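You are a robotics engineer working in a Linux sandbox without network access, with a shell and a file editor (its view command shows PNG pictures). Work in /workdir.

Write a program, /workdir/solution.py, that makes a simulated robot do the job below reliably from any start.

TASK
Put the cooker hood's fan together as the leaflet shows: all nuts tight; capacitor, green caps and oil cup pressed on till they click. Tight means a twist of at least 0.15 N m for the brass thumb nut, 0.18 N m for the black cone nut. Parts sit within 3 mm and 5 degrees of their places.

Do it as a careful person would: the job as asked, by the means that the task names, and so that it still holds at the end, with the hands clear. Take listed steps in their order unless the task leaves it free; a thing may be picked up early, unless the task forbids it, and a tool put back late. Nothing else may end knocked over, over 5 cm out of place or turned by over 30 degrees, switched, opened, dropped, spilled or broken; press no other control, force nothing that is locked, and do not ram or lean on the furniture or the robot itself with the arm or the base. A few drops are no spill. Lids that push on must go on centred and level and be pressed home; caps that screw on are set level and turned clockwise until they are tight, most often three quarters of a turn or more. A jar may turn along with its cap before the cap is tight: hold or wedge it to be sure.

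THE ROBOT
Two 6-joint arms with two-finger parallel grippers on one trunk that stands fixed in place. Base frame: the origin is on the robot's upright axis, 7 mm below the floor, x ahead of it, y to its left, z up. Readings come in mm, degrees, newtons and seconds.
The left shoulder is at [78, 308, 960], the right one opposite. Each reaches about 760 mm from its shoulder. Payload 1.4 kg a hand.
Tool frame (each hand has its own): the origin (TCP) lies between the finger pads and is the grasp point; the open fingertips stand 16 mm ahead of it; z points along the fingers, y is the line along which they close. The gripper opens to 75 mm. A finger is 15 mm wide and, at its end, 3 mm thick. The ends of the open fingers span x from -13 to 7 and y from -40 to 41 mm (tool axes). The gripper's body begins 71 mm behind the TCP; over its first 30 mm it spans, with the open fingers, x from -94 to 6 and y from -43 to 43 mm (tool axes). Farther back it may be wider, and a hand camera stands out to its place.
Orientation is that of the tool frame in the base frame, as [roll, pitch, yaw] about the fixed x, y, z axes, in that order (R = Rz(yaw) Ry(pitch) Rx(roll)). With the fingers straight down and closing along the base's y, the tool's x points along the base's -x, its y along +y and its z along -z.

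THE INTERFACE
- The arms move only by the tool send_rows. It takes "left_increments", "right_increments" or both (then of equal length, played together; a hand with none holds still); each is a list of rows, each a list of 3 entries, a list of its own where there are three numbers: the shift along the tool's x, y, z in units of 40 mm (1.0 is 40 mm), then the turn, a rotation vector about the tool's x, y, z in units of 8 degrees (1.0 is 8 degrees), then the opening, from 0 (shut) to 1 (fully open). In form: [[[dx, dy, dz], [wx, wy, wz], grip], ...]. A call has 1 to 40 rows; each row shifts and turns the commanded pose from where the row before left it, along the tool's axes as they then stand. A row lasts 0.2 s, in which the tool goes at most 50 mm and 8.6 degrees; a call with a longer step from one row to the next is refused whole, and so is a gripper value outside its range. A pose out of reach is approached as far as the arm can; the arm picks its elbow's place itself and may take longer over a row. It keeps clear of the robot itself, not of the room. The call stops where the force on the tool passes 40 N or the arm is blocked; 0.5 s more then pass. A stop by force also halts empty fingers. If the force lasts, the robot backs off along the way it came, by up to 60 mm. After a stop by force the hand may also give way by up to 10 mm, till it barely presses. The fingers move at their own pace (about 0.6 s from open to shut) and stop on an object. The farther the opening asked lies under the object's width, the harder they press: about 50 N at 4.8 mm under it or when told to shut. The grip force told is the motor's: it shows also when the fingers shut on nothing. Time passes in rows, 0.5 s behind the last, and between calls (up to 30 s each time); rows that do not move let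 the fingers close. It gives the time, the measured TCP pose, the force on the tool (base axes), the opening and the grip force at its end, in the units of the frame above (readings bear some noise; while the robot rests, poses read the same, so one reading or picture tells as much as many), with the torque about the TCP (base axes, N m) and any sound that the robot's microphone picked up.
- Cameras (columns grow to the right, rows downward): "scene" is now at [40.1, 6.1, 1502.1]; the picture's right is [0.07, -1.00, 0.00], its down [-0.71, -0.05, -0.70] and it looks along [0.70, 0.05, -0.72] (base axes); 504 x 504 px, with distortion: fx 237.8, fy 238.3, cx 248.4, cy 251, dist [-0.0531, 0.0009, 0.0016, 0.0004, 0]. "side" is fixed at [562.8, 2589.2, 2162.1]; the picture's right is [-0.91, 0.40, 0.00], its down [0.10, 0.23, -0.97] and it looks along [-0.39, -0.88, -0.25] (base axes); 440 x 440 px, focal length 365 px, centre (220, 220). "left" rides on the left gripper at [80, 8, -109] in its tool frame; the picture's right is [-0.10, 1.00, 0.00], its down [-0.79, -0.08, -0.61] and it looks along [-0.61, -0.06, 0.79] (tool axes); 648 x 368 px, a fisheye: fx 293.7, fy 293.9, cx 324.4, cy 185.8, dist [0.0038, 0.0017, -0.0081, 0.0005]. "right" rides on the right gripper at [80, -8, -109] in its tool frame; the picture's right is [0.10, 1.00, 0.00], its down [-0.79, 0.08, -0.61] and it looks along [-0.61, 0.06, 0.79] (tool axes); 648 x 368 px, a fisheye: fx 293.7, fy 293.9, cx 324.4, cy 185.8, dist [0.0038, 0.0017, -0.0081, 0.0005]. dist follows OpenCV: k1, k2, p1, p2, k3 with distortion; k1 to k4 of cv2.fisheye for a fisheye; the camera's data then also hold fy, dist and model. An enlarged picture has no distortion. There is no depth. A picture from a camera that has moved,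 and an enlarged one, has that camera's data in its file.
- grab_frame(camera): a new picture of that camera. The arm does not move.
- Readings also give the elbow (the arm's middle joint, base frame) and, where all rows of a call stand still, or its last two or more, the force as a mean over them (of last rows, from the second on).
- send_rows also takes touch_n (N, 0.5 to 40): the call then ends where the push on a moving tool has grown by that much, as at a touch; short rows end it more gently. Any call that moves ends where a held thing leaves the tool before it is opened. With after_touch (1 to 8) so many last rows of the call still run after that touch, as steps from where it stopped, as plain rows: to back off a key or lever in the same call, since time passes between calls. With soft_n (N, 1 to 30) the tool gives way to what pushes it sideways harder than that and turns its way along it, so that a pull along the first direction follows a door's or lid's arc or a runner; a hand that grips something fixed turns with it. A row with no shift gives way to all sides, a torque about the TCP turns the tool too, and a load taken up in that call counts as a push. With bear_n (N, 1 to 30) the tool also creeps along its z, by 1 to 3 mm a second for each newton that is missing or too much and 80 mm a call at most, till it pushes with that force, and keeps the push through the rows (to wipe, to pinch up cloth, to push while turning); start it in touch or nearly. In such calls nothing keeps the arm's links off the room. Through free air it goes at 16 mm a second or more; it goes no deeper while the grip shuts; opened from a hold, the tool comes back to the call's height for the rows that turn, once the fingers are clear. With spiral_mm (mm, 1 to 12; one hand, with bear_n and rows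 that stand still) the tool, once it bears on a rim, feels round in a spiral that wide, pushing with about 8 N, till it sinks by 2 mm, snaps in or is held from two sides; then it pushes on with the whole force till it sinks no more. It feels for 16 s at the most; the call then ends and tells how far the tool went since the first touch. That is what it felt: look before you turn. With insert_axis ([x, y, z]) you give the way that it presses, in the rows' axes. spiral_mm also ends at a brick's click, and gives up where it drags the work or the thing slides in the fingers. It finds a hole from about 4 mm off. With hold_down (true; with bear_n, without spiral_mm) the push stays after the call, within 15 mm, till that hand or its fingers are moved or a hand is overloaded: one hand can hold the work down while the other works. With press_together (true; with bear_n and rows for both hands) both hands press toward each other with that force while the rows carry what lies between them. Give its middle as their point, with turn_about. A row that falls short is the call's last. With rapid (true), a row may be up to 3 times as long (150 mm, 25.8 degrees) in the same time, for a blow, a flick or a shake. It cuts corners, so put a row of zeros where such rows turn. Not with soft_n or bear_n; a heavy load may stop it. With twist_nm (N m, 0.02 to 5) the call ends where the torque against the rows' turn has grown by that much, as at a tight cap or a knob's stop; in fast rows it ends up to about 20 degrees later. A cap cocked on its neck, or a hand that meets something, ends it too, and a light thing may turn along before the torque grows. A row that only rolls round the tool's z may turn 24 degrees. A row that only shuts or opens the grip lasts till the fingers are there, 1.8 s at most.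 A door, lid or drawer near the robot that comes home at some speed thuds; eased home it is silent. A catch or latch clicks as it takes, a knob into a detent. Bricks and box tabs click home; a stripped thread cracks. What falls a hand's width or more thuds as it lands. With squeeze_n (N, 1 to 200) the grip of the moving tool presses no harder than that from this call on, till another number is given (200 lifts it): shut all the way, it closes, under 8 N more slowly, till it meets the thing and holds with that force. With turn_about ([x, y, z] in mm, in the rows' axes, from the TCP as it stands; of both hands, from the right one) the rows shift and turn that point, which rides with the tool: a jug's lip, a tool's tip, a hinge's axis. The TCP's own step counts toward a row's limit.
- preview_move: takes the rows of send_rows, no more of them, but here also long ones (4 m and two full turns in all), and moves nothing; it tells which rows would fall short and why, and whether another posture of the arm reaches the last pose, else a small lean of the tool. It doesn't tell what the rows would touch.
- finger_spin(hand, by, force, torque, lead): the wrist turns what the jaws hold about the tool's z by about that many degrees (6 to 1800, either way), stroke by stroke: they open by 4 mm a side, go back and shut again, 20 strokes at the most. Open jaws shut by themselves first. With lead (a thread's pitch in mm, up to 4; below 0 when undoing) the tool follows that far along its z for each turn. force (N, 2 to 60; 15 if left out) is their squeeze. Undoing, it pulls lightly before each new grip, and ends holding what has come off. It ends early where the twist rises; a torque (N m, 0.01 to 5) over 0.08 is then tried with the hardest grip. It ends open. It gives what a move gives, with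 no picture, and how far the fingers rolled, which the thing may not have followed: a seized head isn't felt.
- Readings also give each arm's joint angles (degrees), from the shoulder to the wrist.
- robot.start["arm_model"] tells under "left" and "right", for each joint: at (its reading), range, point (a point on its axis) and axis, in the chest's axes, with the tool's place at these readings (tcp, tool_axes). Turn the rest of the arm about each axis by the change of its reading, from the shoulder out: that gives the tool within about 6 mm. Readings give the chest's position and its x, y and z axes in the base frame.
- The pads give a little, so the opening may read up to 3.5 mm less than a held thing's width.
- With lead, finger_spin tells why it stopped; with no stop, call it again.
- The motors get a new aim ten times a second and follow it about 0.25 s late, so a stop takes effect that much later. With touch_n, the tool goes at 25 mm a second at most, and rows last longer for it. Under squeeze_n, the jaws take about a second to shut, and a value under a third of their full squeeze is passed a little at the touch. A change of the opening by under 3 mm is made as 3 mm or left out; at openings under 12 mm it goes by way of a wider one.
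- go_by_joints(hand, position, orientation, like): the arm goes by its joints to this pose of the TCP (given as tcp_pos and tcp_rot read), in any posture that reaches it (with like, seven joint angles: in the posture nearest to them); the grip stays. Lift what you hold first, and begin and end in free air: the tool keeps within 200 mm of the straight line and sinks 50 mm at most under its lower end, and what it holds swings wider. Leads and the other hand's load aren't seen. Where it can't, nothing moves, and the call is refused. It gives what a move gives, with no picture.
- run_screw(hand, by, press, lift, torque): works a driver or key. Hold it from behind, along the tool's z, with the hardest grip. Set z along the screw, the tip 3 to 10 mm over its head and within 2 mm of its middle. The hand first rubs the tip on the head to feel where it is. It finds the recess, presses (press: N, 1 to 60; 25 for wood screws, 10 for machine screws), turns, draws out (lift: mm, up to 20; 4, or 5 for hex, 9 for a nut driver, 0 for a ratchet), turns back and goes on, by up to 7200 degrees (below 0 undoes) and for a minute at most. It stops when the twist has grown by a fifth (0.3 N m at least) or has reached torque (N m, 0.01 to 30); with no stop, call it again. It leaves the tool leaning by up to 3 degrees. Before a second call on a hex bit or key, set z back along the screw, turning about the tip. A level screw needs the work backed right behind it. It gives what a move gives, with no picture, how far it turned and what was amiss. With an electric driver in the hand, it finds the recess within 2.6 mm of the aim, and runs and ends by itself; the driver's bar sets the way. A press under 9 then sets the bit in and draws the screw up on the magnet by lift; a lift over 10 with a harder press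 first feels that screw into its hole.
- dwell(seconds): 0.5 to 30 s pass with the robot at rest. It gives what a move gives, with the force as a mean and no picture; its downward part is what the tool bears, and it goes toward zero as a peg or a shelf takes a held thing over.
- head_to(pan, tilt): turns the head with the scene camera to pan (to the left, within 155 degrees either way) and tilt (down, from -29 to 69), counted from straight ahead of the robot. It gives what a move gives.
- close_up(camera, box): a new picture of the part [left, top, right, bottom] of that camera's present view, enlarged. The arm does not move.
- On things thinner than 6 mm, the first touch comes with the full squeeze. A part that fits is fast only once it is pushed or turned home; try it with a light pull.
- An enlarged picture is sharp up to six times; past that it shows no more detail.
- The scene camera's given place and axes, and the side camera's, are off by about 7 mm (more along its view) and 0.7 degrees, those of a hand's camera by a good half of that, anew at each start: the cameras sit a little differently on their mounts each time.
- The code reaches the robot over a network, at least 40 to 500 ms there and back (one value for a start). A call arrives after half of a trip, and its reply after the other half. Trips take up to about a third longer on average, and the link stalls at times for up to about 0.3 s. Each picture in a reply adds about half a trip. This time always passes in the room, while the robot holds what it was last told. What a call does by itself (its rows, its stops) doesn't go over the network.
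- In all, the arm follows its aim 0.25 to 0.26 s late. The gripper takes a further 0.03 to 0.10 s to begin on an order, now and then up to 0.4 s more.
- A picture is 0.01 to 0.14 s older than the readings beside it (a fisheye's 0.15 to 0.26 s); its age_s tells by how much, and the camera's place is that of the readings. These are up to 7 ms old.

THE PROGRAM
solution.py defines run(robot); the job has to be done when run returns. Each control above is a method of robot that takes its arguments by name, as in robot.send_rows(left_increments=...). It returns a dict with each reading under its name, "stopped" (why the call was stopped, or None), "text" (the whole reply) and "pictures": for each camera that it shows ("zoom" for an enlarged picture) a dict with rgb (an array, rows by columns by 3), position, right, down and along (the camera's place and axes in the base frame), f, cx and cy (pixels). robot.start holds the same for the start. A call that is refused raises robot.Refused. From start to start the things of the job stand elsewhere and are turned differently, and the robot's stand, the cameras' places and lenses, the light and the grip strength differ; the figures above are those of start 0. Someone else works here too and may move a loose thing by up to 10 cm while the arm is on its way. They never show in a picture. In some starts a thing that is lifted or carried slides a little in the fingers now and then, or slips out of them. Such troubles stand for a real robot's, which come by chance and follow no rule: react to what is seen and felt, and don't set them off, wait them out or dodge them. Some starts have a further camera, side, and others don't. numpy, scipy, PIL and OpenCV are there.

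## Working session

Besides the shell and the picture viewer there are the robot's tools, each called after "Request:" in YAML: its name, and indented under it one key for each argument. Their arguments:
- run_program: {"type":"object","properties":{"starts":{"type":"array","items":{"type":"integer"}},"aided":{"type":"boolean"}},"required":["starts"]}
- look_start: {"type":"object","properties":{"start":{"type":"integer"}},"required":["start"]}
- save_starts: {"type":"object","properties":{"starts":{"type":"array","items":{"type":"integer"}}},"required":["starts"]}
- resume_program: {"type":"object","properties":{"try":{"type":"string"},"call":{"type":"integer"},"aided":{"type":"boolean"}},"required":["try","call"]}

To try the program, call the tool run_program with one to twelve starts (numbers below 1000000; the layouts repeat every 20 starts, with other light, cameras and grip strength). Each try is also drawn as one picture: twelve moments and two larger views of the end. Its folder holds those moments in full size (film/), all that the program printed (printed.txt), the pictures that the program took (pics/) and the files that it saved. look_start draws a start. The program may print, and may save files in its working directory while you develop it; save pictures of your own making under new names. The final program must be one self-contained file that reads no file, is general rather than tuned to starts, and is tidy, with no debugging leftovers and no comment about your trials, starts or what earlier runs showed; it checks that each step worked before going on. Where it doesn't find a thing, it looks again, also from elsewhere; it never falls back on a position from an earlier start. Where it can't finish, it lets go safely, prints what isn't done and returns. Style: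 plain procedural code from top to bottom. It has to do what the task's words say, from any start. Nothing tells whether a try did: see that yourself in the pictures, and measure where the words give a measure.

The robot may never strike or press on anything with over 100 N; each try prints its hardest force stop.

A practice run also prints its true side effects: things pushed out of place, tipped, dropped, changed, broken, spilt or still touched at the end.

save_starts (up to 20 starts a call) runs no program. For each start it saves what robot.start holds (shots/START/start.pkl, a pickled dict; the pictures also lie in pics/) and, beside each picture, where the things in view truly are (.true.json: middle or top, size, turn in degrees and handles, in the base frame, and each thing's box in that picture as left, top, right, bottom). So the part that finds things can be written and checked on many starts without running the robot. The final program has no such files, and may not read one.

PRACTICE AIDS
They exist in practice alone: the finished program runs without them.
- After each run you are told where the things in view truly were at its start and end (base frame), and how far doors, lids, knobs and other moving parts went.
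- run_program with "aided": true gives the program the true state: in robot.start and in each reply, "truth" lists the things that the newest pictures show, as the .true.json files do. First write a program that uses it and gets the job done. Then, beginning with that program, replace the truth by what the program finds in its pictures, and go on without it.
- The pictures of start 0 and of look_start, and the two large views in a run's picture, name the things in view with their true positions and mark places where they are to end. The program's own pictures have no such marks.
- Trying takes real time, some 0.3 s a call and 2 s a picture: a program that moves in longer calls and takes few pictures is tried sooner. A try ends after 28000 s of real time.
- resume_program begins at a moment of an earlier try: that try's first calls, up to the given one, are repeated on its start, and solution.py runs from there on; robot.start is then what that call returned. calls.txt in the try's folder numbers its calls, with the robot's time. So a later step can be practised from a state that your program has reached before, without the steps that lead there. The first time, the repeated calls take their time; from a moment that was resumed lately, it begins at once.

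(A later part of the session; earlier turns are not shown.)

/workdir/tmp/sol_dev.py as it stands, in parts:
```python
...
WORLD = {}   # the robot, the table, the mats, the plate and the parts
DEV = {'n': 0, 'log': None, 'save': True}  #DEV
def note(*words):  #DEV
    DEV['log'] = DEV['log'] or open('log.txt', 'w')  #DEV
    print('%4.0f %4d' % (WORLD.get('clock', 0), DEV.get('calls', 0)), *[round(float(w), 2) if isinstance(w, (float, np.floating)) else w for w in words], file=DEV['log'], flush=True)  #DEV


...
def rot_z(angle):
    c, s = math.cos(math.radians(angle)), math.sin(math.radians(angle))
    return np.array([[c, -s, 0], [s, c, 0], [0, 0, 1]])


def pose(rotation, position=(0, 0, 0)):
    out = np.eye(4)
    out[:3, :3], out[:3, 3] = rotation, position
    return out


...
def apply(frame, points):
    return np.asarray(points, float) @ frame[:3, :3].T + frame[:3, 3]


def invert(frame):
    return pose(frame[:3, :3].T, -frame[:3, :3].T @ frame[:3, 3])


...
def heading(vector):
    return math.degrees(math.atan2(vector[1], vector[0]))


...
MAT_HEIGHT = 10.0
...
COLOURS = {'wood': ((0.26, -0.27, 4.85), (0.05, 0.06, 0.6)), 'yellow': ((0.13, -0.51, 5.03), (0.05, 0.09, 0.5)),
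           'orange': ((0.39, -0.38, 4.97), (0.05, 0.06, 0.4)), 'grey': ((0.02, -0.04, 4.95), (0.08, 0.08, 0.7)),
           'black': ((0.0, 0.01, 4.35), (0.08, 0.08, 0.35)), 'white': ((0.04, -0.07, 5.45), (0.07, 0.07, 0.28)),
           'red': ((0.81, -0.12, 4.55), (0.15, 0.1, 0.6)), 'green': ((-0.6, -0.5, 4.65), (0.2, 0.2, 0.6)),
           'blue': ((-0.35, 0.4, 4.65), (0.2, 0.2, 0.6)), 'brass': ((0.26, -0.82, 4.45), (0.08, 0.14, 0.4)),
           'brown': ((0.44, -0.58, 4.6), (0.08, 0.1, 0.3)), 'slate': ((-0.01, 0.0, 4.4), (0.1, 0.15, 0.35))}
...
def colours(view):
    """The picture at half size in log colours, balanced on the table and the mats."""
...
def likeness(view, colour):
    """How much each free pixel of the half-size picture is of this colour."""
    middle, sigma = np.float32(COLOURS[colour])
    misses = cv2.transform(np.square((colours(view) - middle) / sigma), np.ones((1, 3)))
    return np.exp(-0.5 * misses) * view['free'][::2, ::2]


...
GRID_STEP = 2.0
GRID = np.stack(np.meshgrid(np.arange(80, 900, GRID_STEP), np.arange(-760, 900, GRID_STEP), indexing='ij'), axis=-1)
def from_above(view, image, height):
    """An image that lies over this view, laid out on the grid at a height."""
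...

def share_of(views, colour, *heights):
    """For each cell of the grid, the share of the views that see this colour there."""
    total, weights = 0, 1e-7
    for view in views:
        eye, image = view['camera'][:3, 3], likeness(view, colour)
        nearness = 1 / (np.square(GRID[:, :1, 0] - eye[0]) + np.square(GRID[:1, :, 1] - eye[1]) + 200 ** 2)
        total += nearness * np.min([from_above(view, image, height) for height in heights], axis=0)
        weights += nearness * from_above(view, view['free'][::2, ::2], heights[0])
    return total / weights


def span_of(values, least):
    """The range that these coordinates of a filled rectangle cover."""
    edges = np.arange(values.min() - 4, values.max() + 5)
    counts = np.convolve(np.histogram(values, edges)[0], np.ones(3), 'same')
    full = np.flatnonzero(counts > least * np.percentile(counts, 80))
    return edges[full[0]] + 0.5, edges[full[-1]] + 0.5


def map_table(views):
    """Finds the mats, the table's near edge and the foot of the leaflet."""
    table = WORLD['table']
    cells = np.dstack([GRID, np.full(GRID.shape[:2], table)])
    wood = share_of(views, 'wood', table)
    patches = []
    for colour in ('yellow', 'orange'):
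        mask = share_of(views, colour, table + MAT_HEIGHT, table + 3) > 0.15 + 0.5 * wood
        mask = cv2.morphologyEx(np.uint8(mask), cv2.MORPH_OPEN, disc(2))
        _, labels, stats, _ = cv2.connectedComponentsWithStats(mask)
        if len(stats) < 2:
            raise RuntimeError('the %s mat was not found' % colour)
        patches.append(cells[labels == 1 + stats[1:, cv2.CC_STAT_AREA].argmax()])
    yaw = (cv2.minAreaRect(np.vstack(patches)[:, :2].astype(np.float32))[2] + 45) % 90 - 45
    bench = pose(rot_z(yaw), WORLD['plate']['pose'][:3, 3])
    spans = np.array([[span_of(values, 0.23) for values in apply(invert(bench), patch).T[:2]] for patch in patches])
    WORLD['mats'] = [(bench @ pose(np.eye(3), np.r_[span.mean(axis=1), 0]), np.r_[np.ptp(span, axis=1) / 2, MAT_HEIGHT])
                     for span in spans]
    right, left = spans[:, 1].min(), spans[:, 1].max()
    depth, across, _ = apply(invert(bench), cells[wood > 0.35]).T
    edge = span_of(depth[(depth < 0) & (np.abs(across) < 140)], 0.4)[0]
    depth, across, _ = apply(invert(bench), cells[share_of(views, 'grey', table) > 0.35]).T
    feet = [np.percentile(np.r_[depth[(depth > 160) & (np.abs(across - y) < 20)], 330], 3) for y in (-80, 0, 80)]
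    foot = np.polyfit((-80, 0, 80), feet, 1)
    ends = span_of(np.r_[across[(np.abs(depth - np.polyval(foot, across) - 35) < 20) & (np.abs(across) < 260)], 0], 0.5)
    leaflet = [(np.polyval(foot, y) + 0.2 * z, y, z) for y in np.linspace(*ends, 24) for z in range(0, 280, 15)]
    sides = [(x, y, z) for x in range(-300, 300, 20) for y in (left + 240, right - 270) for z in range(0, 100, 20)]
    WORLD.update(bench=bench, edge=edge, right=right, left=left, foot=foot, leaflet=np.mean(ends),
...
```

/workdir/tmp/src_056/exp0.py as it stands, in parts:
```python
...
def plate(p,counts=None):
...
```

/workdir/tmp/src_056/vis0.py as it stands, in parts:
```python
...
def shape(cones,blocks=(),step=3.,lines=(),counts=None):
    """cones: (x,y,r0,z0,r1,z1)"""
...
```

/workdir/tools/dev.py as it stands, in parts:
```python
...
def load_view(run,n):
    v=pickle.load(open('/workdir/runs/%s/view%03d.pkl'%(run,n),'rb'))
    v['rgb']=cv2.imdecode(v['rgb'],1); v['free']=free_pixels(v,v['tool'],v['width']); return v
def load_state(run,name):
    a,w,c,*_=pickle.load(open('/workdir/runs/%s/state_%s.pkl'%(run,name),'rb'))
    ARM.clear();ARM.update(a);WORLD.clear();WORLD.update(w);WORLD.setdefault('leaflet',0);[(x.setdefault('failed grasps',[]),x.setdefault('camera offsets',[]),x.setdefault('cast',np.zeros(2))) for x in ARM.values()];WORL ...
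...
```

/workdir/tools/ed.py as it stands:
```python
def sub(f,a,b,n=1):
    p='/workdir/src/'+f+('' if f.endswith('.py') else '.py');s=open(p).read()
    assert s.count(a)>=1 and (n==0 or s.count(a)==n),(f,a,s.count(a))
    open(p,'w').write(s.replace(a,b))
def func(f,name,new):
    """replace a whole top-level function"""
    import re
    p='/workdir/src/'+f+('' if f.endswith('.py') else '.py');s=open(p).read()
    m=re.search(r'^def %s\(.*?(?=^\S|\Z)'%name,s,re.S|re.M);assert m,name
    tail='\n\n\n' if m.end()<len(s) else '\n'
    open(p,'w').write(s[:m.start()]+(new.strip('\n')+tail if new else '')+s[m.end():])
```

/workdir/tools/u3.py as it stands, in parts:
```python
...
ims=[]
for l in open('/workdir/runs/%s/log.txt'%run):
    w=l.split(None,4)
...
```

View /workdir/tmp/m.png

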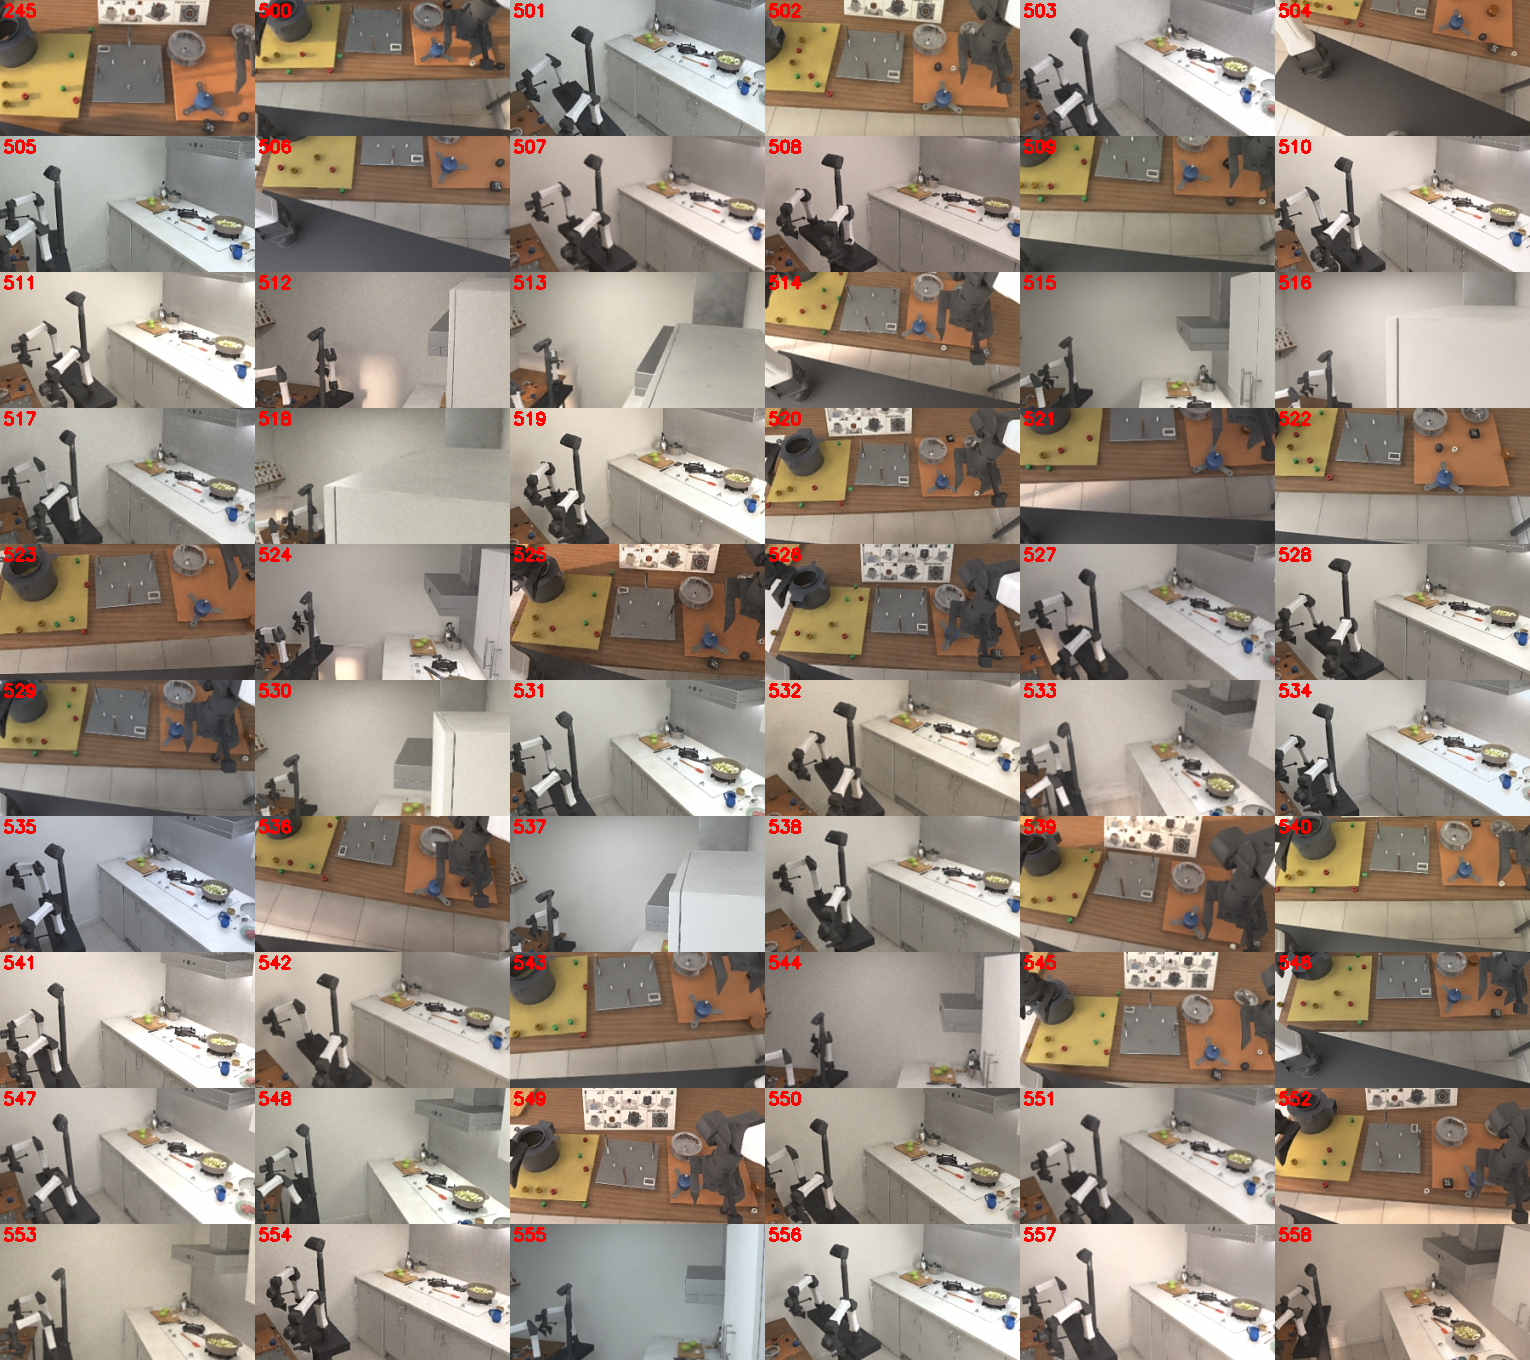

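```bash
cd /workdir && cat > tools/u79.py <<'E'
import cv2,sys,numpy as np
ims=[]
for s in sys.argv[1:]:
    i=np.hstack([cv2.imread('/workdir/shots/%s/pics/000_%s.png'%(s,h))[:170][::-1,::-1] for h in ('left','right')])
    i=cv2.resize(i,None,fx=.3,fy=.45,interpolation=cv2.INTER_AREA)
    cv2.putText(i,s,(3,16),0,.55,(0,0,255),2);ims.append(i)
while len(ims)%4:ims.append(ims[0]*0)
cv2.imwrite('/workdir/tmp/m.png',np.vstack([np.hstack(ims[k:k+4]) for k in range(0,len(ims),4)]))
E
python3 tools/u79.py 245 $(seq 500 558)
```

```text
(no output)
```

View /workdir/tmp/m.png

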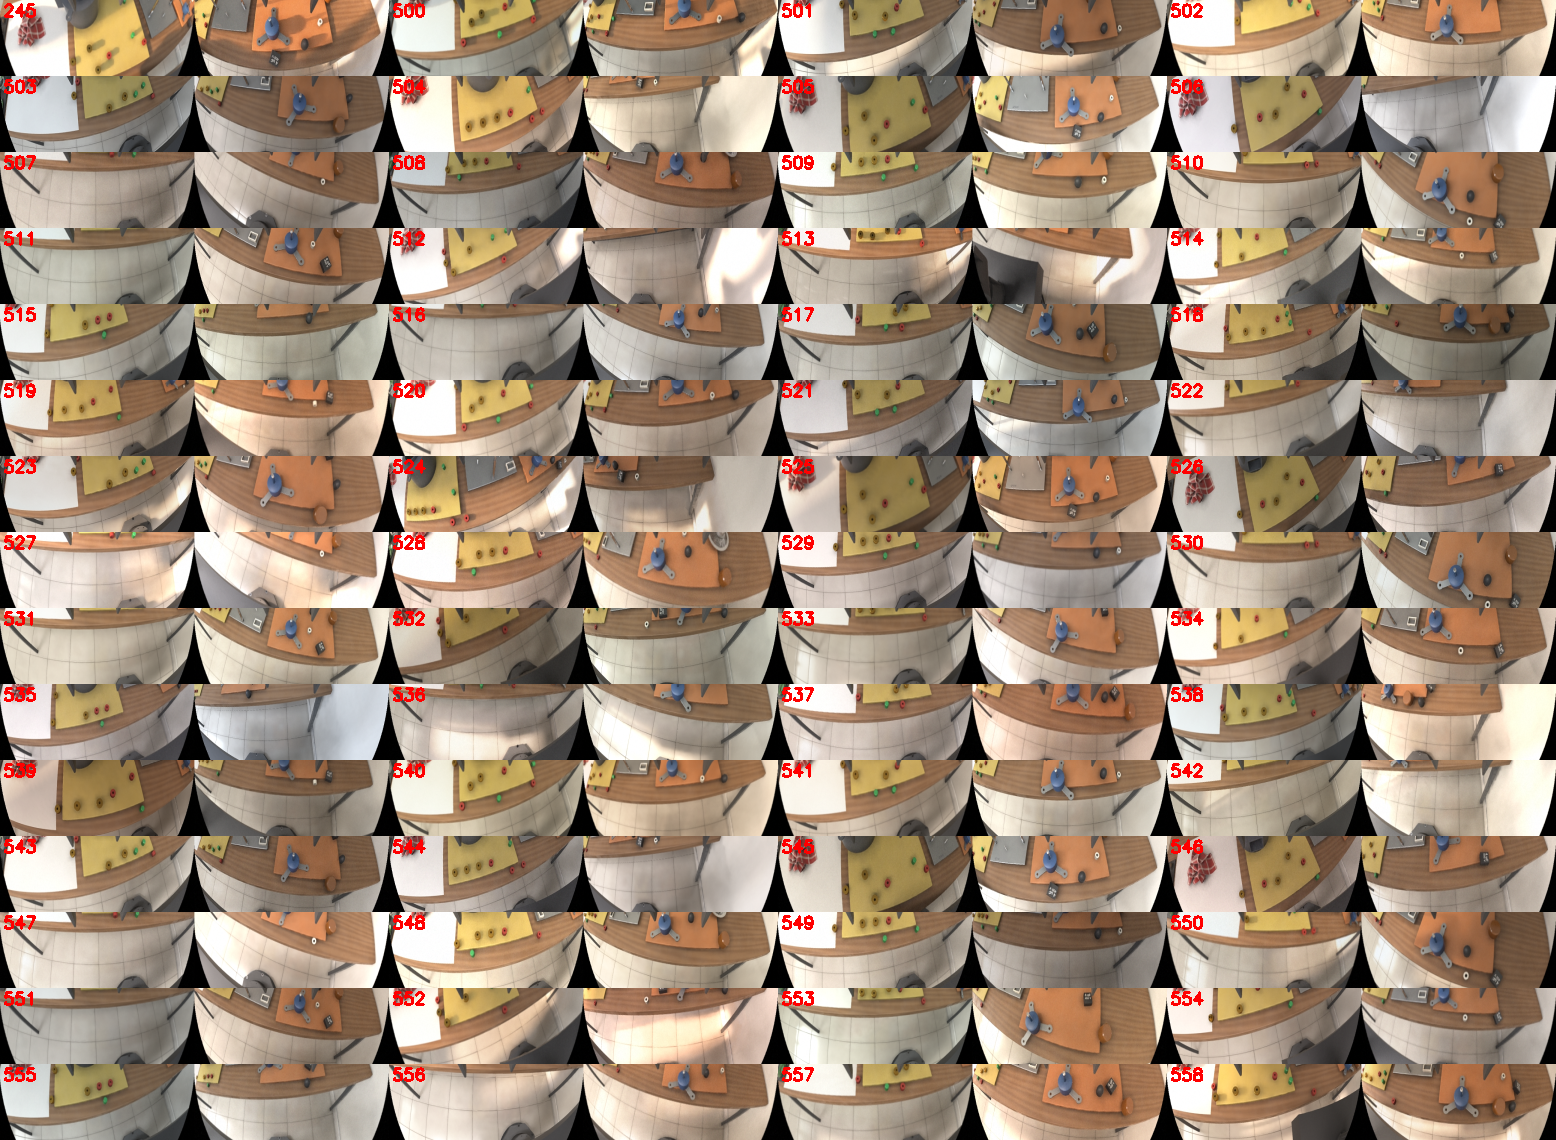

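```bash
cd /workdir && grep -n "share_of\|MAT_HEIGHT" src/m*.py | cut -c1-170; cat > /tmp/e.py <<'E'
from ed import *
func('m7_find','share_of','''def mosaic(views, images, *heights):
    """For each cell of the grid, the mean of these images, which lie over the views. Near views count more."""
    total, weights = 0, 1e-7
    for view, image in zip(views, images):
        eye = view['camera'][:3, 3]
        nearness = 1 / (np.square(GRID[:, :1, 0] - eye[0]) + np.square(GRID[:1, :, 1] - eye[1]) + 200 ** 2)
        total += nearness * np.min([from_above(view, image, height) for height in heights], axis=0)
        weights += nearness * from_above(view, view['free'][::2, ::2], heights[0])
    return total / weights


def share_of(views, colour, height):
    """For each cell of the grid, the share of the views that see this colour there."""
    return mosaic(views, (likeness(view, colour) for view in views), height)


def tint_of_mat(views, colour):
    """For each cell of the grid, how far its tint has gone from that of the wood, 0, to that of a mat, 1."""
    wood = np.array(COLOURS['wood'][0])
    step = (COLOURS[colour][0] - wood) * (1, 1, 0)
    images = (np.clip((colours(view) - wood) @ step / (step @ step), -1, 3) * view['free'][::2, ::2] for view in views)
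    return cv2.GaussianBlur(mosaic(views, images, WORLD['table'] + MAT_HEIGHT, WORLD['table'] + 3), (0, 0), 1)


def border_contrast(image, side):
    """For each square of so many cells a side, by how much the image rises across its border."""
    down, across = [rise * np.exp(-0.5 * rise ** 2) for rise in np.gradient(4 * image)]
    sums = np.cumsum(down, axis=1) + np.cumsum(across, axis=0)
    return (sums[:-side, side:] + sums[side:, :-side] - sums[:-side, :-side] - sums[side:, side:]) / (4 * side)


def find_mats(views):
    """A frame at the plate that is square with the two mats, and their middles in it.

    Sunlight changes their colours, but not the step in tint at their borders.
    """
    tints = [tint_of_mat(views, colour) for colour in ('yellow', 'orange')]
    lattice = np.moveaxis(np.mgrid[-300:300:GRID_STEP, -600:600:GRID_STEP, :1][..., 0], 0, -1)
    finds = []
    for yaw in np.arange(-25, 25, 0.2):
        bench = pose(rot_z(yaw), WORLD['plate']['pose'][:3, 3])
        cells = np.float32((apply(bench, lattice)[..., 1::-1] - GRID[0, 0, ::-1]) / GRID_STEP)
        contrasts = np.array([border_contrast(cv2.remap(tint, cells, None, cv2.INTER_LINEAR), int(MAT_SIDE / GRID_STEP))
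                              for tint in tints])
        row = contrasts.max(axis=2).sum(axis=0).argmax()
        finds.append((contrasts[:, row].max(axis=1), bench, lattice[row, contrasts[:, row].argmax(axis=1)]))
    contrast, bench, corners = max(finds, key=lambda find: find[0].sum())
    DEV['contrast'] = contrast  #DEV
    if contrast.min() < 0.1:
        raise RuntimeError('the mats were not found')
    return bench, corners + (MAT_SIDE / 2, MAT_SIDE / 2, 0)
''')
func('m7_find','map_table','''def map_table(views):
    """Finds the mats, the table's near edge and the foot of the leaflet."""
    table = WORLD['table']
    bench, middles = find_mats(views)
    corner = np.array([MAT_SIDE / 2, MAT_SIDE / 2, MAT_HEIGHT])
    WORLD['mats'] = [(bench @ pose(np.eye(3), middle), corner) for middle in middles]
    right, left = middles[:, 1].min() - corner[1], middles[:, 1].max() + corner[1]
    cells = apply(invert(bench), np.dstack([GRID, np.full(GRID.shape[:2], table)]))
    depth, across, _ = cells[share_of(views, 'wood', table) + share_of(views, 'orange', table) > 0.35].T
    edge = span_of(depth[(depth < 0) & (np.abs(across) < 140)], 0.4)[0]
    depth, across, _ = cells[share_of(views, 'grey', table) > 0.35].T
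    feet = [np.percentile(np.r_[depth[(depth > 160) & (np.abs(across - y) < 20)], 330], 3) for y in (-80, 0, 80)]
    foot = np.polyfit((-80, 0, 80), feet, 1)
    ends = span_of(np.r_[across[(np.abs(depth - np.polyval(foot, across) - 35) < 20) & (np.abs(across) < 260)], 0], 0.5)
    leaflet = [(np.polyval(foot, y) + 0.2 * z, y, z) for y in np.linspace(*ends, 24) for z in range(0, 280, 15)]
    sides = [(x, y, z) for x in range(-300, 300, 20) for y in (left + 240, right - 270) for z in range(0, 100, 20)]
    WORLD.update(bench=bench, edge=edge, right=right, left=left, foot=foot, leaflet=np.mean(ends),
                 walls=apply(bench, leaflet + sides))
    note('table', heading(bench[:3, 0]), middles[:, :2].ravel(), DEV['contrast'], edge, foot, np.array(ends))  #DEV
''')
E
cp -r src tmp/src_058; cd tools && PYTHONPATH=.:$PYTHONPATH python3 /tmp/e.py; grep -n "MAT_HEIGHT =\|MAT_HEIGHT," ../src/m2*.py; grep -n "def apply" -A4 ../src/m1*.py
```

```text
src/m2_shapes.py:74:MAT_HEIGHT = 10.0
src/m7_find.py:13:def share_of(views, colour, *heights):
src/m7_find.py:36:    wood = share_of(views, 'wood', table)
src/m7_find.py:39:        mask = share_of(views, colour, table + MAT_HEIGHT, table + 3) > 0.15 + 0.5 * wood
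src/m7_find.py:48:    WORLD['mats'] = [(bench @ pose(np.eye(3), np.r_[span.mean(axis=1), 0]), np.r_[np.ptp(span, axis=1) / 2, MAT_HEIGHT])
src/m7_find.py:53:    depth, across, _ = apply(invert(bench), cells[share_of(views, 'grey', table) > 0.35]).T
src/m7_find.py:183:        share = share_of(views, colour, level + height).astype(np.float32)
74:MAT_HEIGHT = 10.0
32:def apply(frame, points):
33-    return np.asarray(points, float) @ frame[:3, :3].T + frame[:3, 3]
34-
35-
36-def invert(frame):
```

```bash
cd /workdir && sed -i 's/^MAT_HEIGHT = 10.0/MAT_SIDE, MAT_HEIGHT = 320.0, 10.0/' src/m2_shapes.py && cat > tools/u80.py <<'E'
from dev import *
import re
for pat in sys.argv[1:]:
  for f in sorted(glob.glob('/workdir/runs/%s*/state_stock.pkl'%pat)):
    run=f.split('/')[3]
    try:
        load_state(run,'stock')
        L=open('/workdir/runs/%s/log.txt'%run).read()
        first=int(re.findall(r'sight (?:left|right) (\d+)',L)[-1])+1
        old=dict(WORLD);WORLD['mats']=[]
        views=[load_view(run,i) for i in range(first,first+22)]
    except Exception as e:print(run,'skip',repr(e)[:50]);continue
    t=time.time();map_table(views)
    d=[apply(invert(n[0]),o[0][:3,3])[:2].round().astype(int) for n,o in zip(WORLD['mats'],old['mats'])]
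    print(run[:3],run[-3:],'dyaw %4.1f'%(heading(WORLD['bench'][:3,0])-heading(old['bench'][:3,0])),*d,DEV['contrast'].round(2),'gap %d'%(WORLD['left']-WORLD['right']-640),'edge %d %d'%(WORLD['edge']-old['edge'],WORLD['edge']-apply(invert(WORLD['bench']),WORLD['mats'][0][0][:3,3])[0]),'foot %d %.2f %d'%(WORLD['foot'][1]-old['foot'][1],WORLD['foot'][0],WORLD['foot'][1]-WORLD['edge']),'%.0fs'%(time.time()-t),flush=True)
E
cd tools; (timeout 560 python3 u80.py 045 048 049 > /tmp/a.txt 2>&1 &); timeout 560 python3 u80.py 058 055 052; cat /tmp/a.txt
```

```text
 204  101 table -6.4 [ -36.  308.  -36. -312.] [0.45 0.42] -245.24 [  0.19 196.6 ] [-159.27  259.73]
058 233 dyaw -0.1 [1 1] [1 2] [0.45 0.42] gap 300 edge 0 -209 foot 0 0.19 441 4s
 170  101 table 9.0 [  -2.  308.   -2. -312.] [0.48 0.35] -208.0 [ -0.04 224.24] [-259.41  121.59]
058 245 dyaw -1.6 [0 1] [  45 -341] [0.48 0.35] gap 300 edge 0 -206 foot 0 -0.04 432 4s
 272  147 table 12.4 [  -8.  302.   -8. -318.] [0.47 0.38] -221.29 [ -0.15 224.28] [-259.47  144.53]
058 252 dyaw -0.2 [ 1 -1] [ 2 -1] [0.47 0.38] gap 300 edge 0 -213 foot 0 -0.15 445 4s
 221  101 table -6.4 [ -34.  312.  -34. -310.] [0.45 0.42] -244.44 [  0.2  196.72] [-158.27  259.73]
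058 253 dyaw -0.1 [ 0 -2] [0 0] [0.45 0.42] gap 302 edge 0 -210 foot 0 0.20 441 4s
 188  101 table 5.2 [  40.  306.   40. -316.] [0.48 0.38] -176.21 [  0.1  271.34] [-259.35  149.65]
058 254 dyaw -0.1 [-2  1] [-1  0] [0.48 0.38] gap 302 edge 0 -216 foot 0 0.10 447 4s
 173  101 table 9.0 [ -36.  310.  -36. -310.] [0.43 0.42] -249.24 [  0.22 203.4 ] [-180.22  238.78]
058 255 dyaw  0.1 [ 5 -2] [1 0] [0.43 0.42] gap 300 edge 0 -213 foot 0 0.22 452 4s
 197  101 table -2.0 [-36. 308. -36. 326.] [0.45 0.26] -253.52 [  0.07 193.53] [-259.48  138.52]
058 256 dyaw  2.0 [ 0 -2] [ -18 -648] [0.45 0.26] gap -302 edge 0 -217 foot 0 0.07 447 4s
 218  101 table -4.0 [ -46.  306.  -46. -314.] [0.49 0.37] -255.23 [ -0.23 193.3 ] [-197.68  214.32]
058 257 dyaw  0.2 [-1  1] [-1  0] [0.49 0.37] gap 300 edge 0 -209 foot 0 -0.23 448 4s
 218  101 table 7.4 [ -26.  304.  -26. -316.] [0.47 0.41] -234.08 [  0.11 203.33] [-231.08  195.92]
058 258 dyaw  0.5 [1 0] [-1 -1] [0.47 0.41] gap 300 edge 0 -208 foot 0 0.11 437 4s
 188  101 table 6.2 [ -54.  304.  -54. -330.] [0.45 0.41] -270.18 [  0.   166.45] [-259.49  148.51]
058 259 dyaw  0.0 [-1  0] [0 1] [0.45 0.41] gap 314 edge 0 -216 foot 0 0.00 436 4s
 162  101 table 6.8 [ -10.  316.  -10. -318.] [0.5  0.39] -222.74 [ -0.02 193.47] [-145.71  259.29]
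058 260 dyaw  0.0 [-1  0] [0 1] [0.5  0.39] gap 314 edge 1 -212 foot 0 -0.02 416 4s
 175  101 table 3.8 [ -42.  306.  -42. -316.] [0.46 0.34] -244.35 [  0.09 195.79] [-178.69  241.31]
058 261 dyaw -0.0 [1 0] [0 0] [0.46 0.34] gap 302 edge 0 -202 foot 0 0.09 440 4s
 178  101 table 6.2 [ -54.  306.  -54. -330.] [0.43 0.39] -271.21 [  0.   166.31] [-259.47  149.53]
055 219 dyaw -0.1 [-2 -1] [0 1] [0.43 0.39] gap 316 edge 0 -217 foot 0 0.00 437 4s
 182  101 table 6.8 [ -10.  316.  -10. -316.] [0.49 0.39] -223.91 [ -0.01 192.31] [-145.37  259.63]
055 220 dyaw  0.1 [0 0] [-1 -1] [0.49 0.39] gap 312 edge 0 -213 foot 0 -0.01 416 4s
 257  147 table 3.8 [ -40.  306.  -40. -316.] [0.46 0.34] -244.55 [  0.1  196.63] [-177.99  242.01]
055 221 dyaw  0.6 [3 0] [-2 -1] [0.46 0.34] gap 302 edge 0 -204 foot 0 0.10 441 4s
 167  101 table 2.4 [ -18.  308.  -18. -320.] [0.37 0.35] -217.39 [  0.04 207.94] [-259.49  150.51]
055 222 dyaw -0.1 [ 1 -2] [0 1] [0.37 0.35] gap 308 edge 0 -199 foot 0 0.04 425 4s
 166  101 table 9.0 [  -2.  308.   -2. -308.] [0.5  0.38] -208.43 [ -0.01 224.89] [-259.49  122.51]
055 225 dyaw -0.3 [0 1] [ 2 -1] [0.5  0.38] gap 296 edge 0 -206 foot 0 -0.01 433 4s
 166  101 table 14.6 [ -38.  302.  -38. -296.] [0.46 0.44] -245.3 [ -0.01 170.46] [-245.4  182.6]
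055 226 dyaw -0.5 [-2  0] [ 2 -1] [0.46 0.44] gap 278 edge 1 -207 foot 0 -0.01 415 4s
 175  101 table 6.6 [ -14.  304.  -14. -320.] [0.42 0.26] -226.81 [ -0.05 193.78] [-201.36  219.64]
055 229 dyaw -0.1 [0 0] [1 1] [0.42 0.26] gap 304 edge 0 -212 foot 0 -0.05 420 4s
 217  101 table -2.0 [ 24. 302.  24. 302.] [0.45 0.27] -187.66 [ -0.12 225.45] [-259.5  140.5]
055 231 dyaw  2.3 [ 0 -2] [ -26 -615] [0.45 0.27] gap -320 edge 1 -211 foot -1 -0.12 413 4s
 162  101 table 12.2 [  -8.  302.   -8. -318.] [0.49 0.4 ] -220.43 [ -0.16 225.52] [-259.47  144.53]
055 232 dyaw -0.2 [1 0] [2 1] [0.49 0.4 ] gap 300 edge 0 -212 foot 0 -0.16 445 4s
 181  101 table 8.8 [ -34.  312.  -34. -310.] [0.45 0.41] -248.54 [  0.22 204.66] [-179.41  239.59]
055 235 dyaw -0.1 [-2 -1] [-1  0] [0.45 0.41] gap 302 edge 0 -214 foot 0 0.22 453 4s
 219  101 table -1.4 [ -34.  310.  -34. -320.] [0.45 0.26] -254.8 [  0.09 191.94] [-260.43  136.57]
055 236 dyaw  2.8 [ 1 -3] [-27  -1] [0.45 0.26] gap 310 edge 0 -220 foot 0 0.09 446 4s
 178  101 table 6.4 [ -54.  304.  -54. -330.] [0.44 0.4 ] -269.86 [  0.  166.4] [-259.43  150.57]
055 239 dyaw  0.1 [0 1] [1 0] [0.44 0.4 ] gap 314 edge 0 -215 foot 0 0.00 436 4s
 174   99 table 2.4 [ -18.  308.  -18. -318.] [0.4  0.37] -217.9 [  0.04 208.06] [-259.47  150.53]
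045 142 dyaw  0.2 [ 2 -2] [-1 -1] [0.4  0.37] gap 306 edge 0 -199 foot 0 0.04 425 5s
 171   99 table 8.8 [  -2.  308.   -2. -308.] [0.5  0.37] -208.93 [ -0.01 224.23] [-259.47  123.53]
045 145 dyaw -0.2 [0 0] [ 2 -1] [0.5  0.37] gap 296 edge 0 -206 foot 0 -0.01 433 4s
 184   99 table 14.6 [ -38.  302.  -38. -296.] [0.46 0.44] -245.12 [ -0.  170.1] [-242.35  183.65]
045 146 dyaw -0.4 [-2  0] [ 2 -1] [0.46 0.44] gap 278 edge 0 -207 foot 0 -0.00 415 4s
 171   99 table -5.0 [ -22.  318.  -22. -304.] [0.43 0.3 ] -233.4 [  0.17 204.27] [-149.93  259.07]
045 147 dyaw -0.4 [-1  1] [4 2] [0.43 0.3 ] gap 302 edge 0 -211 foot 0 0.17 437 4s
 192   99 table -3.4 [   0.  310.    0. -330.] [0.37 0.4 ] -222.57 [  0.17 243.17] [-251.13  169.87]
045 148 dyaw -0.0 [ 1 -2] [1 0] [0.37 0.4 ] gap 320 edge 0 -222 foot 0 0.17 465 4s
 172   99 table -4.2 [  12.  304.   12. -312.] [0.36 0.34] -189.59 [ -0.15 226.29] [-259.43  151.57]
045 151 dyaw  0.1 [ 2 -3] [-3  0] [0.36 0.34] gap 296 edge 0 -201 foot 0 -0.15 415 4s
 188   99 table 12.4 [  -8.  302.   -8. -320.] [0.49 0.38] -221.2 [ -0.15 223.83] [-259.4  144.6]
045 152 dyaw -0.0 [0 0] [2 1] [0.49 0.38] gap 302 edge 0 -213 foot 0 -0.15 445 4s
 200   99 table -6.4 [ -36.  310.  -36. -310.] [0.45 0.42] -245.03 [  0.19 196.29] [-158.03  258.97]
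045 153 dyaw -0.1 [ 1 -1] [2 0] [0.45 0.42] gap 300 edge 0 -209 foot 0 0.19 441 4s
 183   99 table 8.8 [ -34.  312.  -34. -310.] [0.45 0.42] -249.27 [  0.22 203.44] [-259.48  240.52]
045 155 dyaw -0.1 [-1 -1] [0 0] [0.45 0.42] gap 302 edge 0 -215 foot 0 0.22 452 4s
 204   99 table -1.4 [ -34.  310.  -34. -324.] [0.45 0.23] -254.01 [  0.08 192.57] [-260.07  134.93]
045 156 dyaw  2.6 [ 1 -4] [-25   3] [0.45 0.23] gap 314 edge 0 -220 foot 1 0.08 446 4s
 184   99 table -4.2 [ -46.  308.  -46. -314.] [0.48 0.36] -256.05 [ -0.23 193.88] [-197.75  258.25]
045 157 dyaw  0.1 [-1  0] [0 0] [0.48 0.36] gap 302 edge 0 -210 foot 0 -0.23 449 4s
 262  145 table 7.4 [ -26.  304.  -26. -316.] [0.46 0.4 ] -235.66 [  0.11 204.69] [-225.08  193.92]
045 158 dyaw  0.3 [0 2] [0 0] [0.46 0.4 ] gap 300 edge -2 -209 foot 1 0.11 440 4s
 184   99 table 6.6 [ -10.  318.  -10. -318.] [0.5  0.38] -223.65 [ -0.01 192.75] [-145.71  259.29]
048 160 dyaw -0.0 [-1 -1] [0 1] [0.5  0.38] gap 316 edge 0 -213 foot 0 -0.01 416 4s
 187   99 table 1.8 [ -26.  302.  -26. -328.] [0.48 0.35] -242.26 [  0.03 207.03] [-255.31  163.69]
048 163 dyaw  1.8 [-1  2] [-1  1] [0.48 0.35] gap 310 edge -6 -216 foot 1 0.03 449 4s
 171   99 table 12.4 [  -8.  318.   -8. -310.] [0.47 0.45] -222.86 [ -0.   183.31] [-94.57 259.43]
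048 164 dyaw -0.1 [1 2] [ 1 -1] [0.47 0.45] gap 308 edge 0 -214 foot 0 -0.00 406 4s
 209   99 table 8.4 [ -4. 308.  -4. 308.] [0.49 0.36] -208.49 [ -0.03 224.07] [-259.45  121.55]
048 165 dyaw -0.8 [-1  2] [   7 -616] [0.49 0.36] gap -320 edge 0 -204 foot 0 -0.03 432 4s
 175   99 table 14.6 [ -38.  302.  -38. -296.] [0.46 0.43] -245.13 [ -0.   170.39] [-243.41  182.59]
048 166 dyaw -0.6 [-2  0] [ 3 -1] [0.46 0.43] gap 278 edge 0 -207 foot 0 -0.00 415 4s
 174   99 table -5.4 [ -22.  320.  -22. -304.] [0.45 0.31] -232.74 [  0.14 201.31] [-149.46  259.54]
048 167 dyaw -0.4 [-2 -1] [4 0] [0.45 0.31] gap 304 edge 0 -210 foot 0 0.14 434 4s
 285  145 table -4.2 [  12.  304.   12. -312.] [0.37 0.33] -189.35 [ -0.17 226.35] [-259.48  149.52]
048 171 dyaw  0.1 [ 1 -3] [-1 -2] [0.37 0.33] gap 296 edge 0 -201 foot 0 -0.17 415 4s
 175   99 table -6.4 [ -36.  310.  -36. -312.] [0.43 0.42] -245.28 [  0.19 196.94] [-158.36  259.64]
048 173 dyaw  0.1 [ 3 -1] [2 2] [0.43 0.42] gap 302 edge 0 -209 foot 0 0.19 442 4s
 175   99 table 5.2 [  38.  306.   38. -314.] [0.48 0.37] -177.01 [  0.1  271.81] [-259.38  149.62]
048 174 dyaw  0.1 [1 1] [ 2 -1] [0.48 0.37] gap 300 edge 0 -215 foot 0 0.10 448 4s
 197   99 table 9.0 [ -34.  310.  -34. -310.] [0.45 0.42] -250.4 [  0.22 203.43] [-180.47  239.53]
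048 175 dyaw -0.0 [-1  0] [0 0] [0.45 0.42] gap 300 edge -1 -216 foot 0 0.22 453 4s
 173   99 table -1.4 [ -34.  310.  -34. -320.] [0.44 0.26] -254.9 [  0.09 192.45] [-259.49  134.51]
048 176 dyaw  2.8 [ 2 -4] [-25  -1] [0.44 0.26] gap 310 edge 0 -220 foot 0 0.09 447 4s
```

```bash
cd /workdir && cat > /tmp/e.py <<'E'
from ed import *
func('m7_find','find_mats','''def find_mat(tints, side):
    """The pose of the mat on one side of the plate. Sunlight changes its colour, but not the step at its border."""
    lattice = np.moveaxis(np.mgrid[-300:300:GRID_STEP, -300:300:GRID_STEP, :1][..., 0], 0, -1)
    finds = []
    for tint, yaw in itertools.product(tints, np.arange(-30, 30, 0.3)):
        frame = pose(rot_z(yaw), WORLD['plate']['pose'][:3, 3]) @ pose(np.eye(3), (0, side * MAT_SIDE, 0))
        cells = np.float32((apply(frame, lattice)[..., 1::-1] - GRID[0, 0, ::-1]) / GRID_STEP)
        contrasts = border_contrast(cv2.remap(tint, cells, None, cv2.INTER_LINEAR), int(MAT_SIDE / GRID_STEP))
        corner = lattice[np.unravel_index(contrasts.argmax(), contrasts.shape)]
        finds.append((contrasts.max(), frame @ pose(np.eye(3), corner + (MAT_SIDE / 2, MAT_SIDE / 2, 0))))
    contrast, frame = max(finds, key=lambda find: find[0])
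    DEV['contrast%d' % side] = contrast  #DEV
    if contrast < 0.12:
        raise RuntimeError('a mat was not found')
    return frame
''')
sub('m7_find','''    table = WORLD['table']
    bench, middles = find_mats(views)
    corner = np.array([MAT_SIDE / 2, MAT_SIDE / 2, MAT_HEIGHT])
    WORLD['mats'] = [(bench @ pose(np.eye(3), middle), corner) for middle in middles]
    right, left = middles[:, 1].min() - corner[1], middles[:, 1].max() + corner[1]
''','''    table, tints = WORLD['table'], [tint_of_mat(views, colour) for colour in ('yellow', 'orange')]
    mats = [find_mat(tints, side) for side in (1, -1)]
    WORLD['mats'] = [(mat, np.array([MAT_SIDE / 2, MAT_SIDE / 2, MAT_HEIGHT])) for mat in mats]
    bench = pose(rot_z(heading((mats[0] - mats[1])[:3, 3]) - 90), WORLD['plate']['pose'][:3, 3])
    left, right = apply(invert(bench), [mat[:3, 3] for mat in mats])[:, 1] + (MAT_SIDE / 2, -MAT_SIDE / 2)
''')
sub('m7_find',"middles[:, :2].ravel(), DEV['contrast'],","[heading(m[:3, 0]) for m in mats], left, right, DEV['contrast1'], DEV['contrast-1'],")
E
cd tools && PYTHONPATH=.:$PYTHONPATH python3 /tmp/e.py; python3 - <<'E'
s=open('u80.py').read()
s=s.replace("DEV['contrast'].round(2)","'c %.2f %.2f'%(DEV['contrast1'],DEV['contrast-1']),'yaws %.1f %.1f'%tuple(heading(m[0][:3,0])-heading(WORLD['bench'][:3,0]) for m in WORLD['mats'])").replace("import re\n","import re\nDEV['log']=open('/dev/null','w')\n").replace("run[:3],run[-3:],","'%2d'%(int(run[-3:])%20),run[-3:],")
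s=s.replace(",'foot %d %.2f %d'%(WORLD['foot'][1]-old['foot'][1],WORLD['foot'][0],WORLD['foot'][1]-WORLD['edge'])","")
open('u80.py','w').write(s)
E
(timeout 560 python3 u80.py 045 048 049 > /tmp/a.txt 2>&1 &); timeout 560 python3 u80.py 058 055 052 > /tmp/b.txt; sleep 15; cat /tmp/a.txt /tmp/b.txt | sort -n
```

```text
 170   99 table 8.8 [   0.  308.    0. -308.] [0.49 0.37] -208.68 [ -0.02 224.11] [-259.48  117.52]
 0 160 dyaw  0.2 [ 1 -1] [-1 -1] c 0.50 0.38 yaws -0.2 -0.5 gap 313 edge 0 -213 4s
 0 220 dyaw  0.1 [1 0] [ 0 -1] c 0.50 0.39 yaws -0.2 -0.2 gap 312 edge 0 -212 4s
 0 260 dyaw  0.2 [0 0] [-1  1] c 0.50 0.39 yaws -0.4 -0.4 gap 314 edge 0 -213 3s
 1 181 dyaw -0.1 [-1  0] [-1 -4] c 0.46 0.39 yaws -0.2 2.5 gap 298 edge 0 -204 3s
 1 221 dyaw  0.5 [ 4 -1] [ 0 -5] c 0.46 0.39 yaws -0.1 2.3 gap 297 edge 0 -203 4s
 1 261 dyaw -0.1 [0 0] [ 0 -4] c 0.47 0.39 yaws -0.1 2.3 gap 297 edge 0 -203 4s
 2 142 dyaw -0.1 [ 0 -3] [ 0 -1] c 0.47 0.38 yaws 1.8 1.2 gap 308 edge 0 -200 5s
 2 182 dyaw -0.0 [ 0 -3] [-1 -2] c 0.46 0.37 yaws 1.8 1.2 gap 308 edge 0 -200 3s
 2 222 dyaw -0.3 [ 1 -4] [ 1 -1] c 0.46 0.37 yaws 2.3 1.1 gap 307 edge 0 -199 4s
 3 163 dyaw  1.9 [1 0] [0 3] c 0.49 0.38 yaws -0.4 -1.0 gap 313 edge -5 -213 4s
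 4 164 dyaw -0.0 [0 0] [ 0 -1] c 0.48 0.45 yaws -0.5 0.1 gap 310 edge 0 -215 4s
 5 145 dyaw -0.1 [0 2] [ 1 -1] c 0.50 0.38 yaws -0.5 0.1 gap 294 edge 0 -207 6s
 5 165 dyaw -0.3 [0 2] [2 0] c 0.49 0.37 yaws -0.8 0.4 gap 296 edge 0 -205 4s
 5 185 dyaw -0.2 [-2  1] [ 0 -1] c 0.49 0.37 yaws -0.5 0.5 gap 296 edge 0 -209 3s
 5 225 dyaw -0.1 [0 1] [ 1 -1] c 0.50 0.39 yaws -0.5 0.1 gap 296 edge 0 -206 3s
 5 245 dyaw -1.7 [-2  1] [  37 -346] c 0.49 0.36 yaws -0.2 1.3 gap 296 edge 1 -206 5s
 6 146 dyaw -0.2 [-2 -1] [0 0] c 0.49 0.45 yaws -1.6 0.5 gap 279 edge 0 -208 6s
 6 166 dyaw -0.6 [-3 -1] [1 0] c 0.50 0.44 yaws -1.4 0.7 gap 279 edge 0 -208 4s
 6 226 dyaw -0.2 [-2 -1] [0 0] c 0.49 0.45 yaws -1.3 0.2 gap 279 edge 0 -208 4s
 7 147 dyaw -0.6 [-1  1] [5 2] c 0.44 0.30 yaws -0.3 0.3 gap 302 edge 0 -211 6s
 7 167 dyaw -0.3 [ 0 -1] [5 0] c 0.45 0.31 yaws -0.1 0.2 gap 304 edge 0 -209 4s
 8 148 dyaw -0.2 [ 0 -2] [1 0] c 0.41 0.44 yaws 1.4 1.4 gap 320 edge 0 -223 6s
 8 188 dyaw -0.1 [-1 -2] [0 0] c 0.42 0.44 yaws 1.3 1.6 gap 318 edge 0 -224 3s
 9 229 dyaw -0.1 [ 1 -2] [1 2] c 0.42 0.30 yaws -0.4 -2.2 gap 307 edge 0 -213 4s
11 151 dyaw -0.1 [ 1 -3] [-1 -1] c 0.45 0.40 yaws 2.0 1.7 gap 296 edge 0 -200 6s
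11 171 dyaw -0.2 [ 0 -1] [ 0 -2] c 0.45 0.39 yaws 2.4 1.8 gap 294 edge 0 -201 3s
11 231 dyaw  0.0 [ 1 -2] [ 0 -3] c 0.45 0.40 yaws 2.5 1.3 gap 292 edge 0 -199 4s
12 152 dyaw -0.0 [0 0] [1 1] c 0.49 0.38 yaws -0.1 0.5 gap 302 edge 0 -213 5s
12 232 dyaw -0.3 [0 0] [2 1] c 0.49 0.40 yaws -0.1 0.5 gap 300 edge 0 -213 4s
12 252 dyaw -0.5 [-1 -1] [3 1] c 0.48 0.38 yaws -0.1 0.5 gap 302 edge 0 -214 5s
13 153 dyaw -0.2 [ 0 -1] [1 0] c 0.45 0.42 yaws -0.1 0.5 gap 300 edge 0 -210 5s
13 173 dyaw  0.2 [ 3 -1] [2 2] c 0.43 0.42 yaws -0.3 -0.0 gap 302 edge 0 -209 3s
13 233 dyaw -0.1 [ 0 -1] [1 0] c 0.45 0.42 yaws -0.1 0.5 gap 300 edge 0 -210 6s
13 253 dyaw -0.2 [ 1 -2] [2 0] c 0.45 0.42 yaws 0.2 0.5 gap 302 edge 0 -208 6s
14 174 dyaw  0.1 [0 1] [ 1 -1] c 0.48 0.37 yaws 0.2 0.2 gap 300 edge 0 -215 3s
14 254 dyaw -0.1 [-1  1] [-1  0] c 0.49 0.39 yaws 0.2 0.2 gap 302 edge 0 -215 5s
15 155 dyaw -0.1 [-1 -1] [-1  0] c 0.45 0.42 yaws -0.1 0.5 gap 302 edge 0 -215 5s
15 175 dyaw -0.2 [0 0] [2 0] c 0.45 0.42 yaws -0.2 0.1 gap 300 edge 0 -214 3s
15 235 dyaw -0.1 [-1 -1] [ 0 -2] c 0.45 0.41 yaws 0.2 0.2 gap 300 edge 0 -213 4s
15 255 dyaw -0.1 [ 3 -2] [1 0] c 0.44 0.42 yaws 0.2 0.2 gap 300 edge 0 -214 6s
16 156 dyaw  0.1 [ 1 -4] [3 2] c 0.45 0.41 yaws 2.4 3.3 gap 313 edge 0 -206 4s
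16 176 dyaw  0.0 [ 1 -4] [4 0] c 0.44 0.42 yaws 2.6 3.5 gap 311 edge 0 -205 4s
16 236 dyaw  0.1 [ 1 -3] [ 3 -1] c 0.45 0.43 yaws 2.4 2.7 gap 310 edge 0 -205 3s
16 256 dyaw  0.0 [ 0 -3] [ 4 -1] c 0.45 0.42 yaws 2.8 3.4 gap 311 edge 0 -206 6s
17 157 dyaw  0.2 [-1  1] [-2  0] c 0.48 0.42 yaws 0.2 -1.6 gap 302 edge 0 -211 4s
17 257 dyaw  0.3 [0 1] [-1  1] c 0.49 0.43 yaws 0.0 -1.5 gap 300 edge 1 -208 5s
18 158 dyaw  0.3 [1 4] [1 0] c 0.46 0.40 yaws -0.2 -0.5 gap 297 edge -2 -208 4s
18 258 dyaw  0.5 [0 1] [-2 -1] c 0.48 0.41 yaws -0.5 -0.2 gap 298 edge 0 -208 5s
19 179 dyaw  0.2 [ 0 -1] [2 0] c 0.45 0.40 yaws -0.4 -1.0 gap 315 edge 0 -215 4s
19 219 dyaw  0.0 [-1  0] [0 0] c 0.45 0.40 yaws -0.6 -1.2 gap 313 edge 0 -215 4s
19 239 dyaw  0.2 [0 0] [ 0 -1] c 0.45 0.41 yaws -0.7 -1.0 gap 313 edge 0 -215 3s
19 259 dyaw  0.1 [0 0] [0 0] c 0.45 0.42 yaws -0.3 -1.5 gap 312 edge 0 -215 5s
049 185 dyaw -0.3 [-2  1] [ 1 -1] [0.49 0.37] gap 296 edge 0 -208 foot -1 -0.02 432 5s
049 188 dyaw  0.1 [ 2 -2] [0 0] [0.38 0.42] gap 318 edge 0 -223 foot 0 0.17 466 5s
049 189 dyaw  0.1 [-1  0] [ 1 -1] [0.46 0.31] gap 304 edge 0 -214 foot 0 -0.03 422 6s
049 190 dyaw -0.2 [0 0] [2 0] [0.5  0.34] gap 300 edge 0 -210 foot 0 0.09 438 6s
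049 191 dyaw  0.2 [ 2 -1] [-3 -2] [0.35 0.35] gap 292 edge 0 -200 foot 0 -0.16 415 6s
049 192 dyaw -0.1 [0 0] [2 1] [0.5  0.39] gap 300 edge 0 -213 foot 0 -0.15 445 6s
049 193 dyaw -0.1 [ 0 -2] [3 1] [0.45 0.39] gap 304 edge 1 -209 foot 0 0.20 441 5s
049 194 dyaw  0.0 [-1  1] [-1 -1] [0.48 0.41] gap 300 edge 0 -215 foot 0 0.10 447 6s
049 196 dyaw  2.6 [ 2 -1] [-28   1] [0.42 0.18] gap 312 edge -1 -222 foot 0 0.09 447 5s
049 197 dyaw  0.2 [-2  0] [-1 -1] [0.49 0.36] gap 302 edge 0 -210 foot 0 -0.23 448 5s
 170   99 table -4.0 [  12.  302.   12. -310.] [0.35 0.35] -188.62 [ -0.16 227.07] [-259.43  150.57]
 170   99 table 6.6 [ -14.  304.  -14. -320.] [0.46 0.31] -228.84 [ -0.03 193.72] [-223.43  219.57]
 172   99 table -3.2 [   0.  310.    0. -328.] [0.38 0.42] -223.44 [  0.17 242.81] [-250.97  167.03]
 172   99 table -6.4 [ -36.  312.  -36. -312.] [0.45 0.39] -245.26 [  0.2 196.6] [-157.8  258.2]
 180   99 table -5.4 [ -22.  320.  -22. -300.] [0.5  0.34] -232.95 [  0.09 205.32] [-258.1  159.9]
 186   99 table -1.2 [ -32.  310.  -32. -322.] [0.42 0.18] -254.93 [  0.09 192.23] [-259.48  135.52]
 189   99 table 12.2 [  -8.  302.   -8. -318.] [0.5  0.39] -221.24 [ -0.15 224.09] [-259.35  145.65]
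 192   99 table -4.0 [ -46.  308.  -46. -314.] [0.49 0.36] -256.04 [ -0.23 192.9 ] [-201.25  214.75]
 194  102 table 5.2 [  40.  306.   40. -314.] [0.48 0.41] -175.72 [  0.1  271.78] [-259.35  150.65]
```

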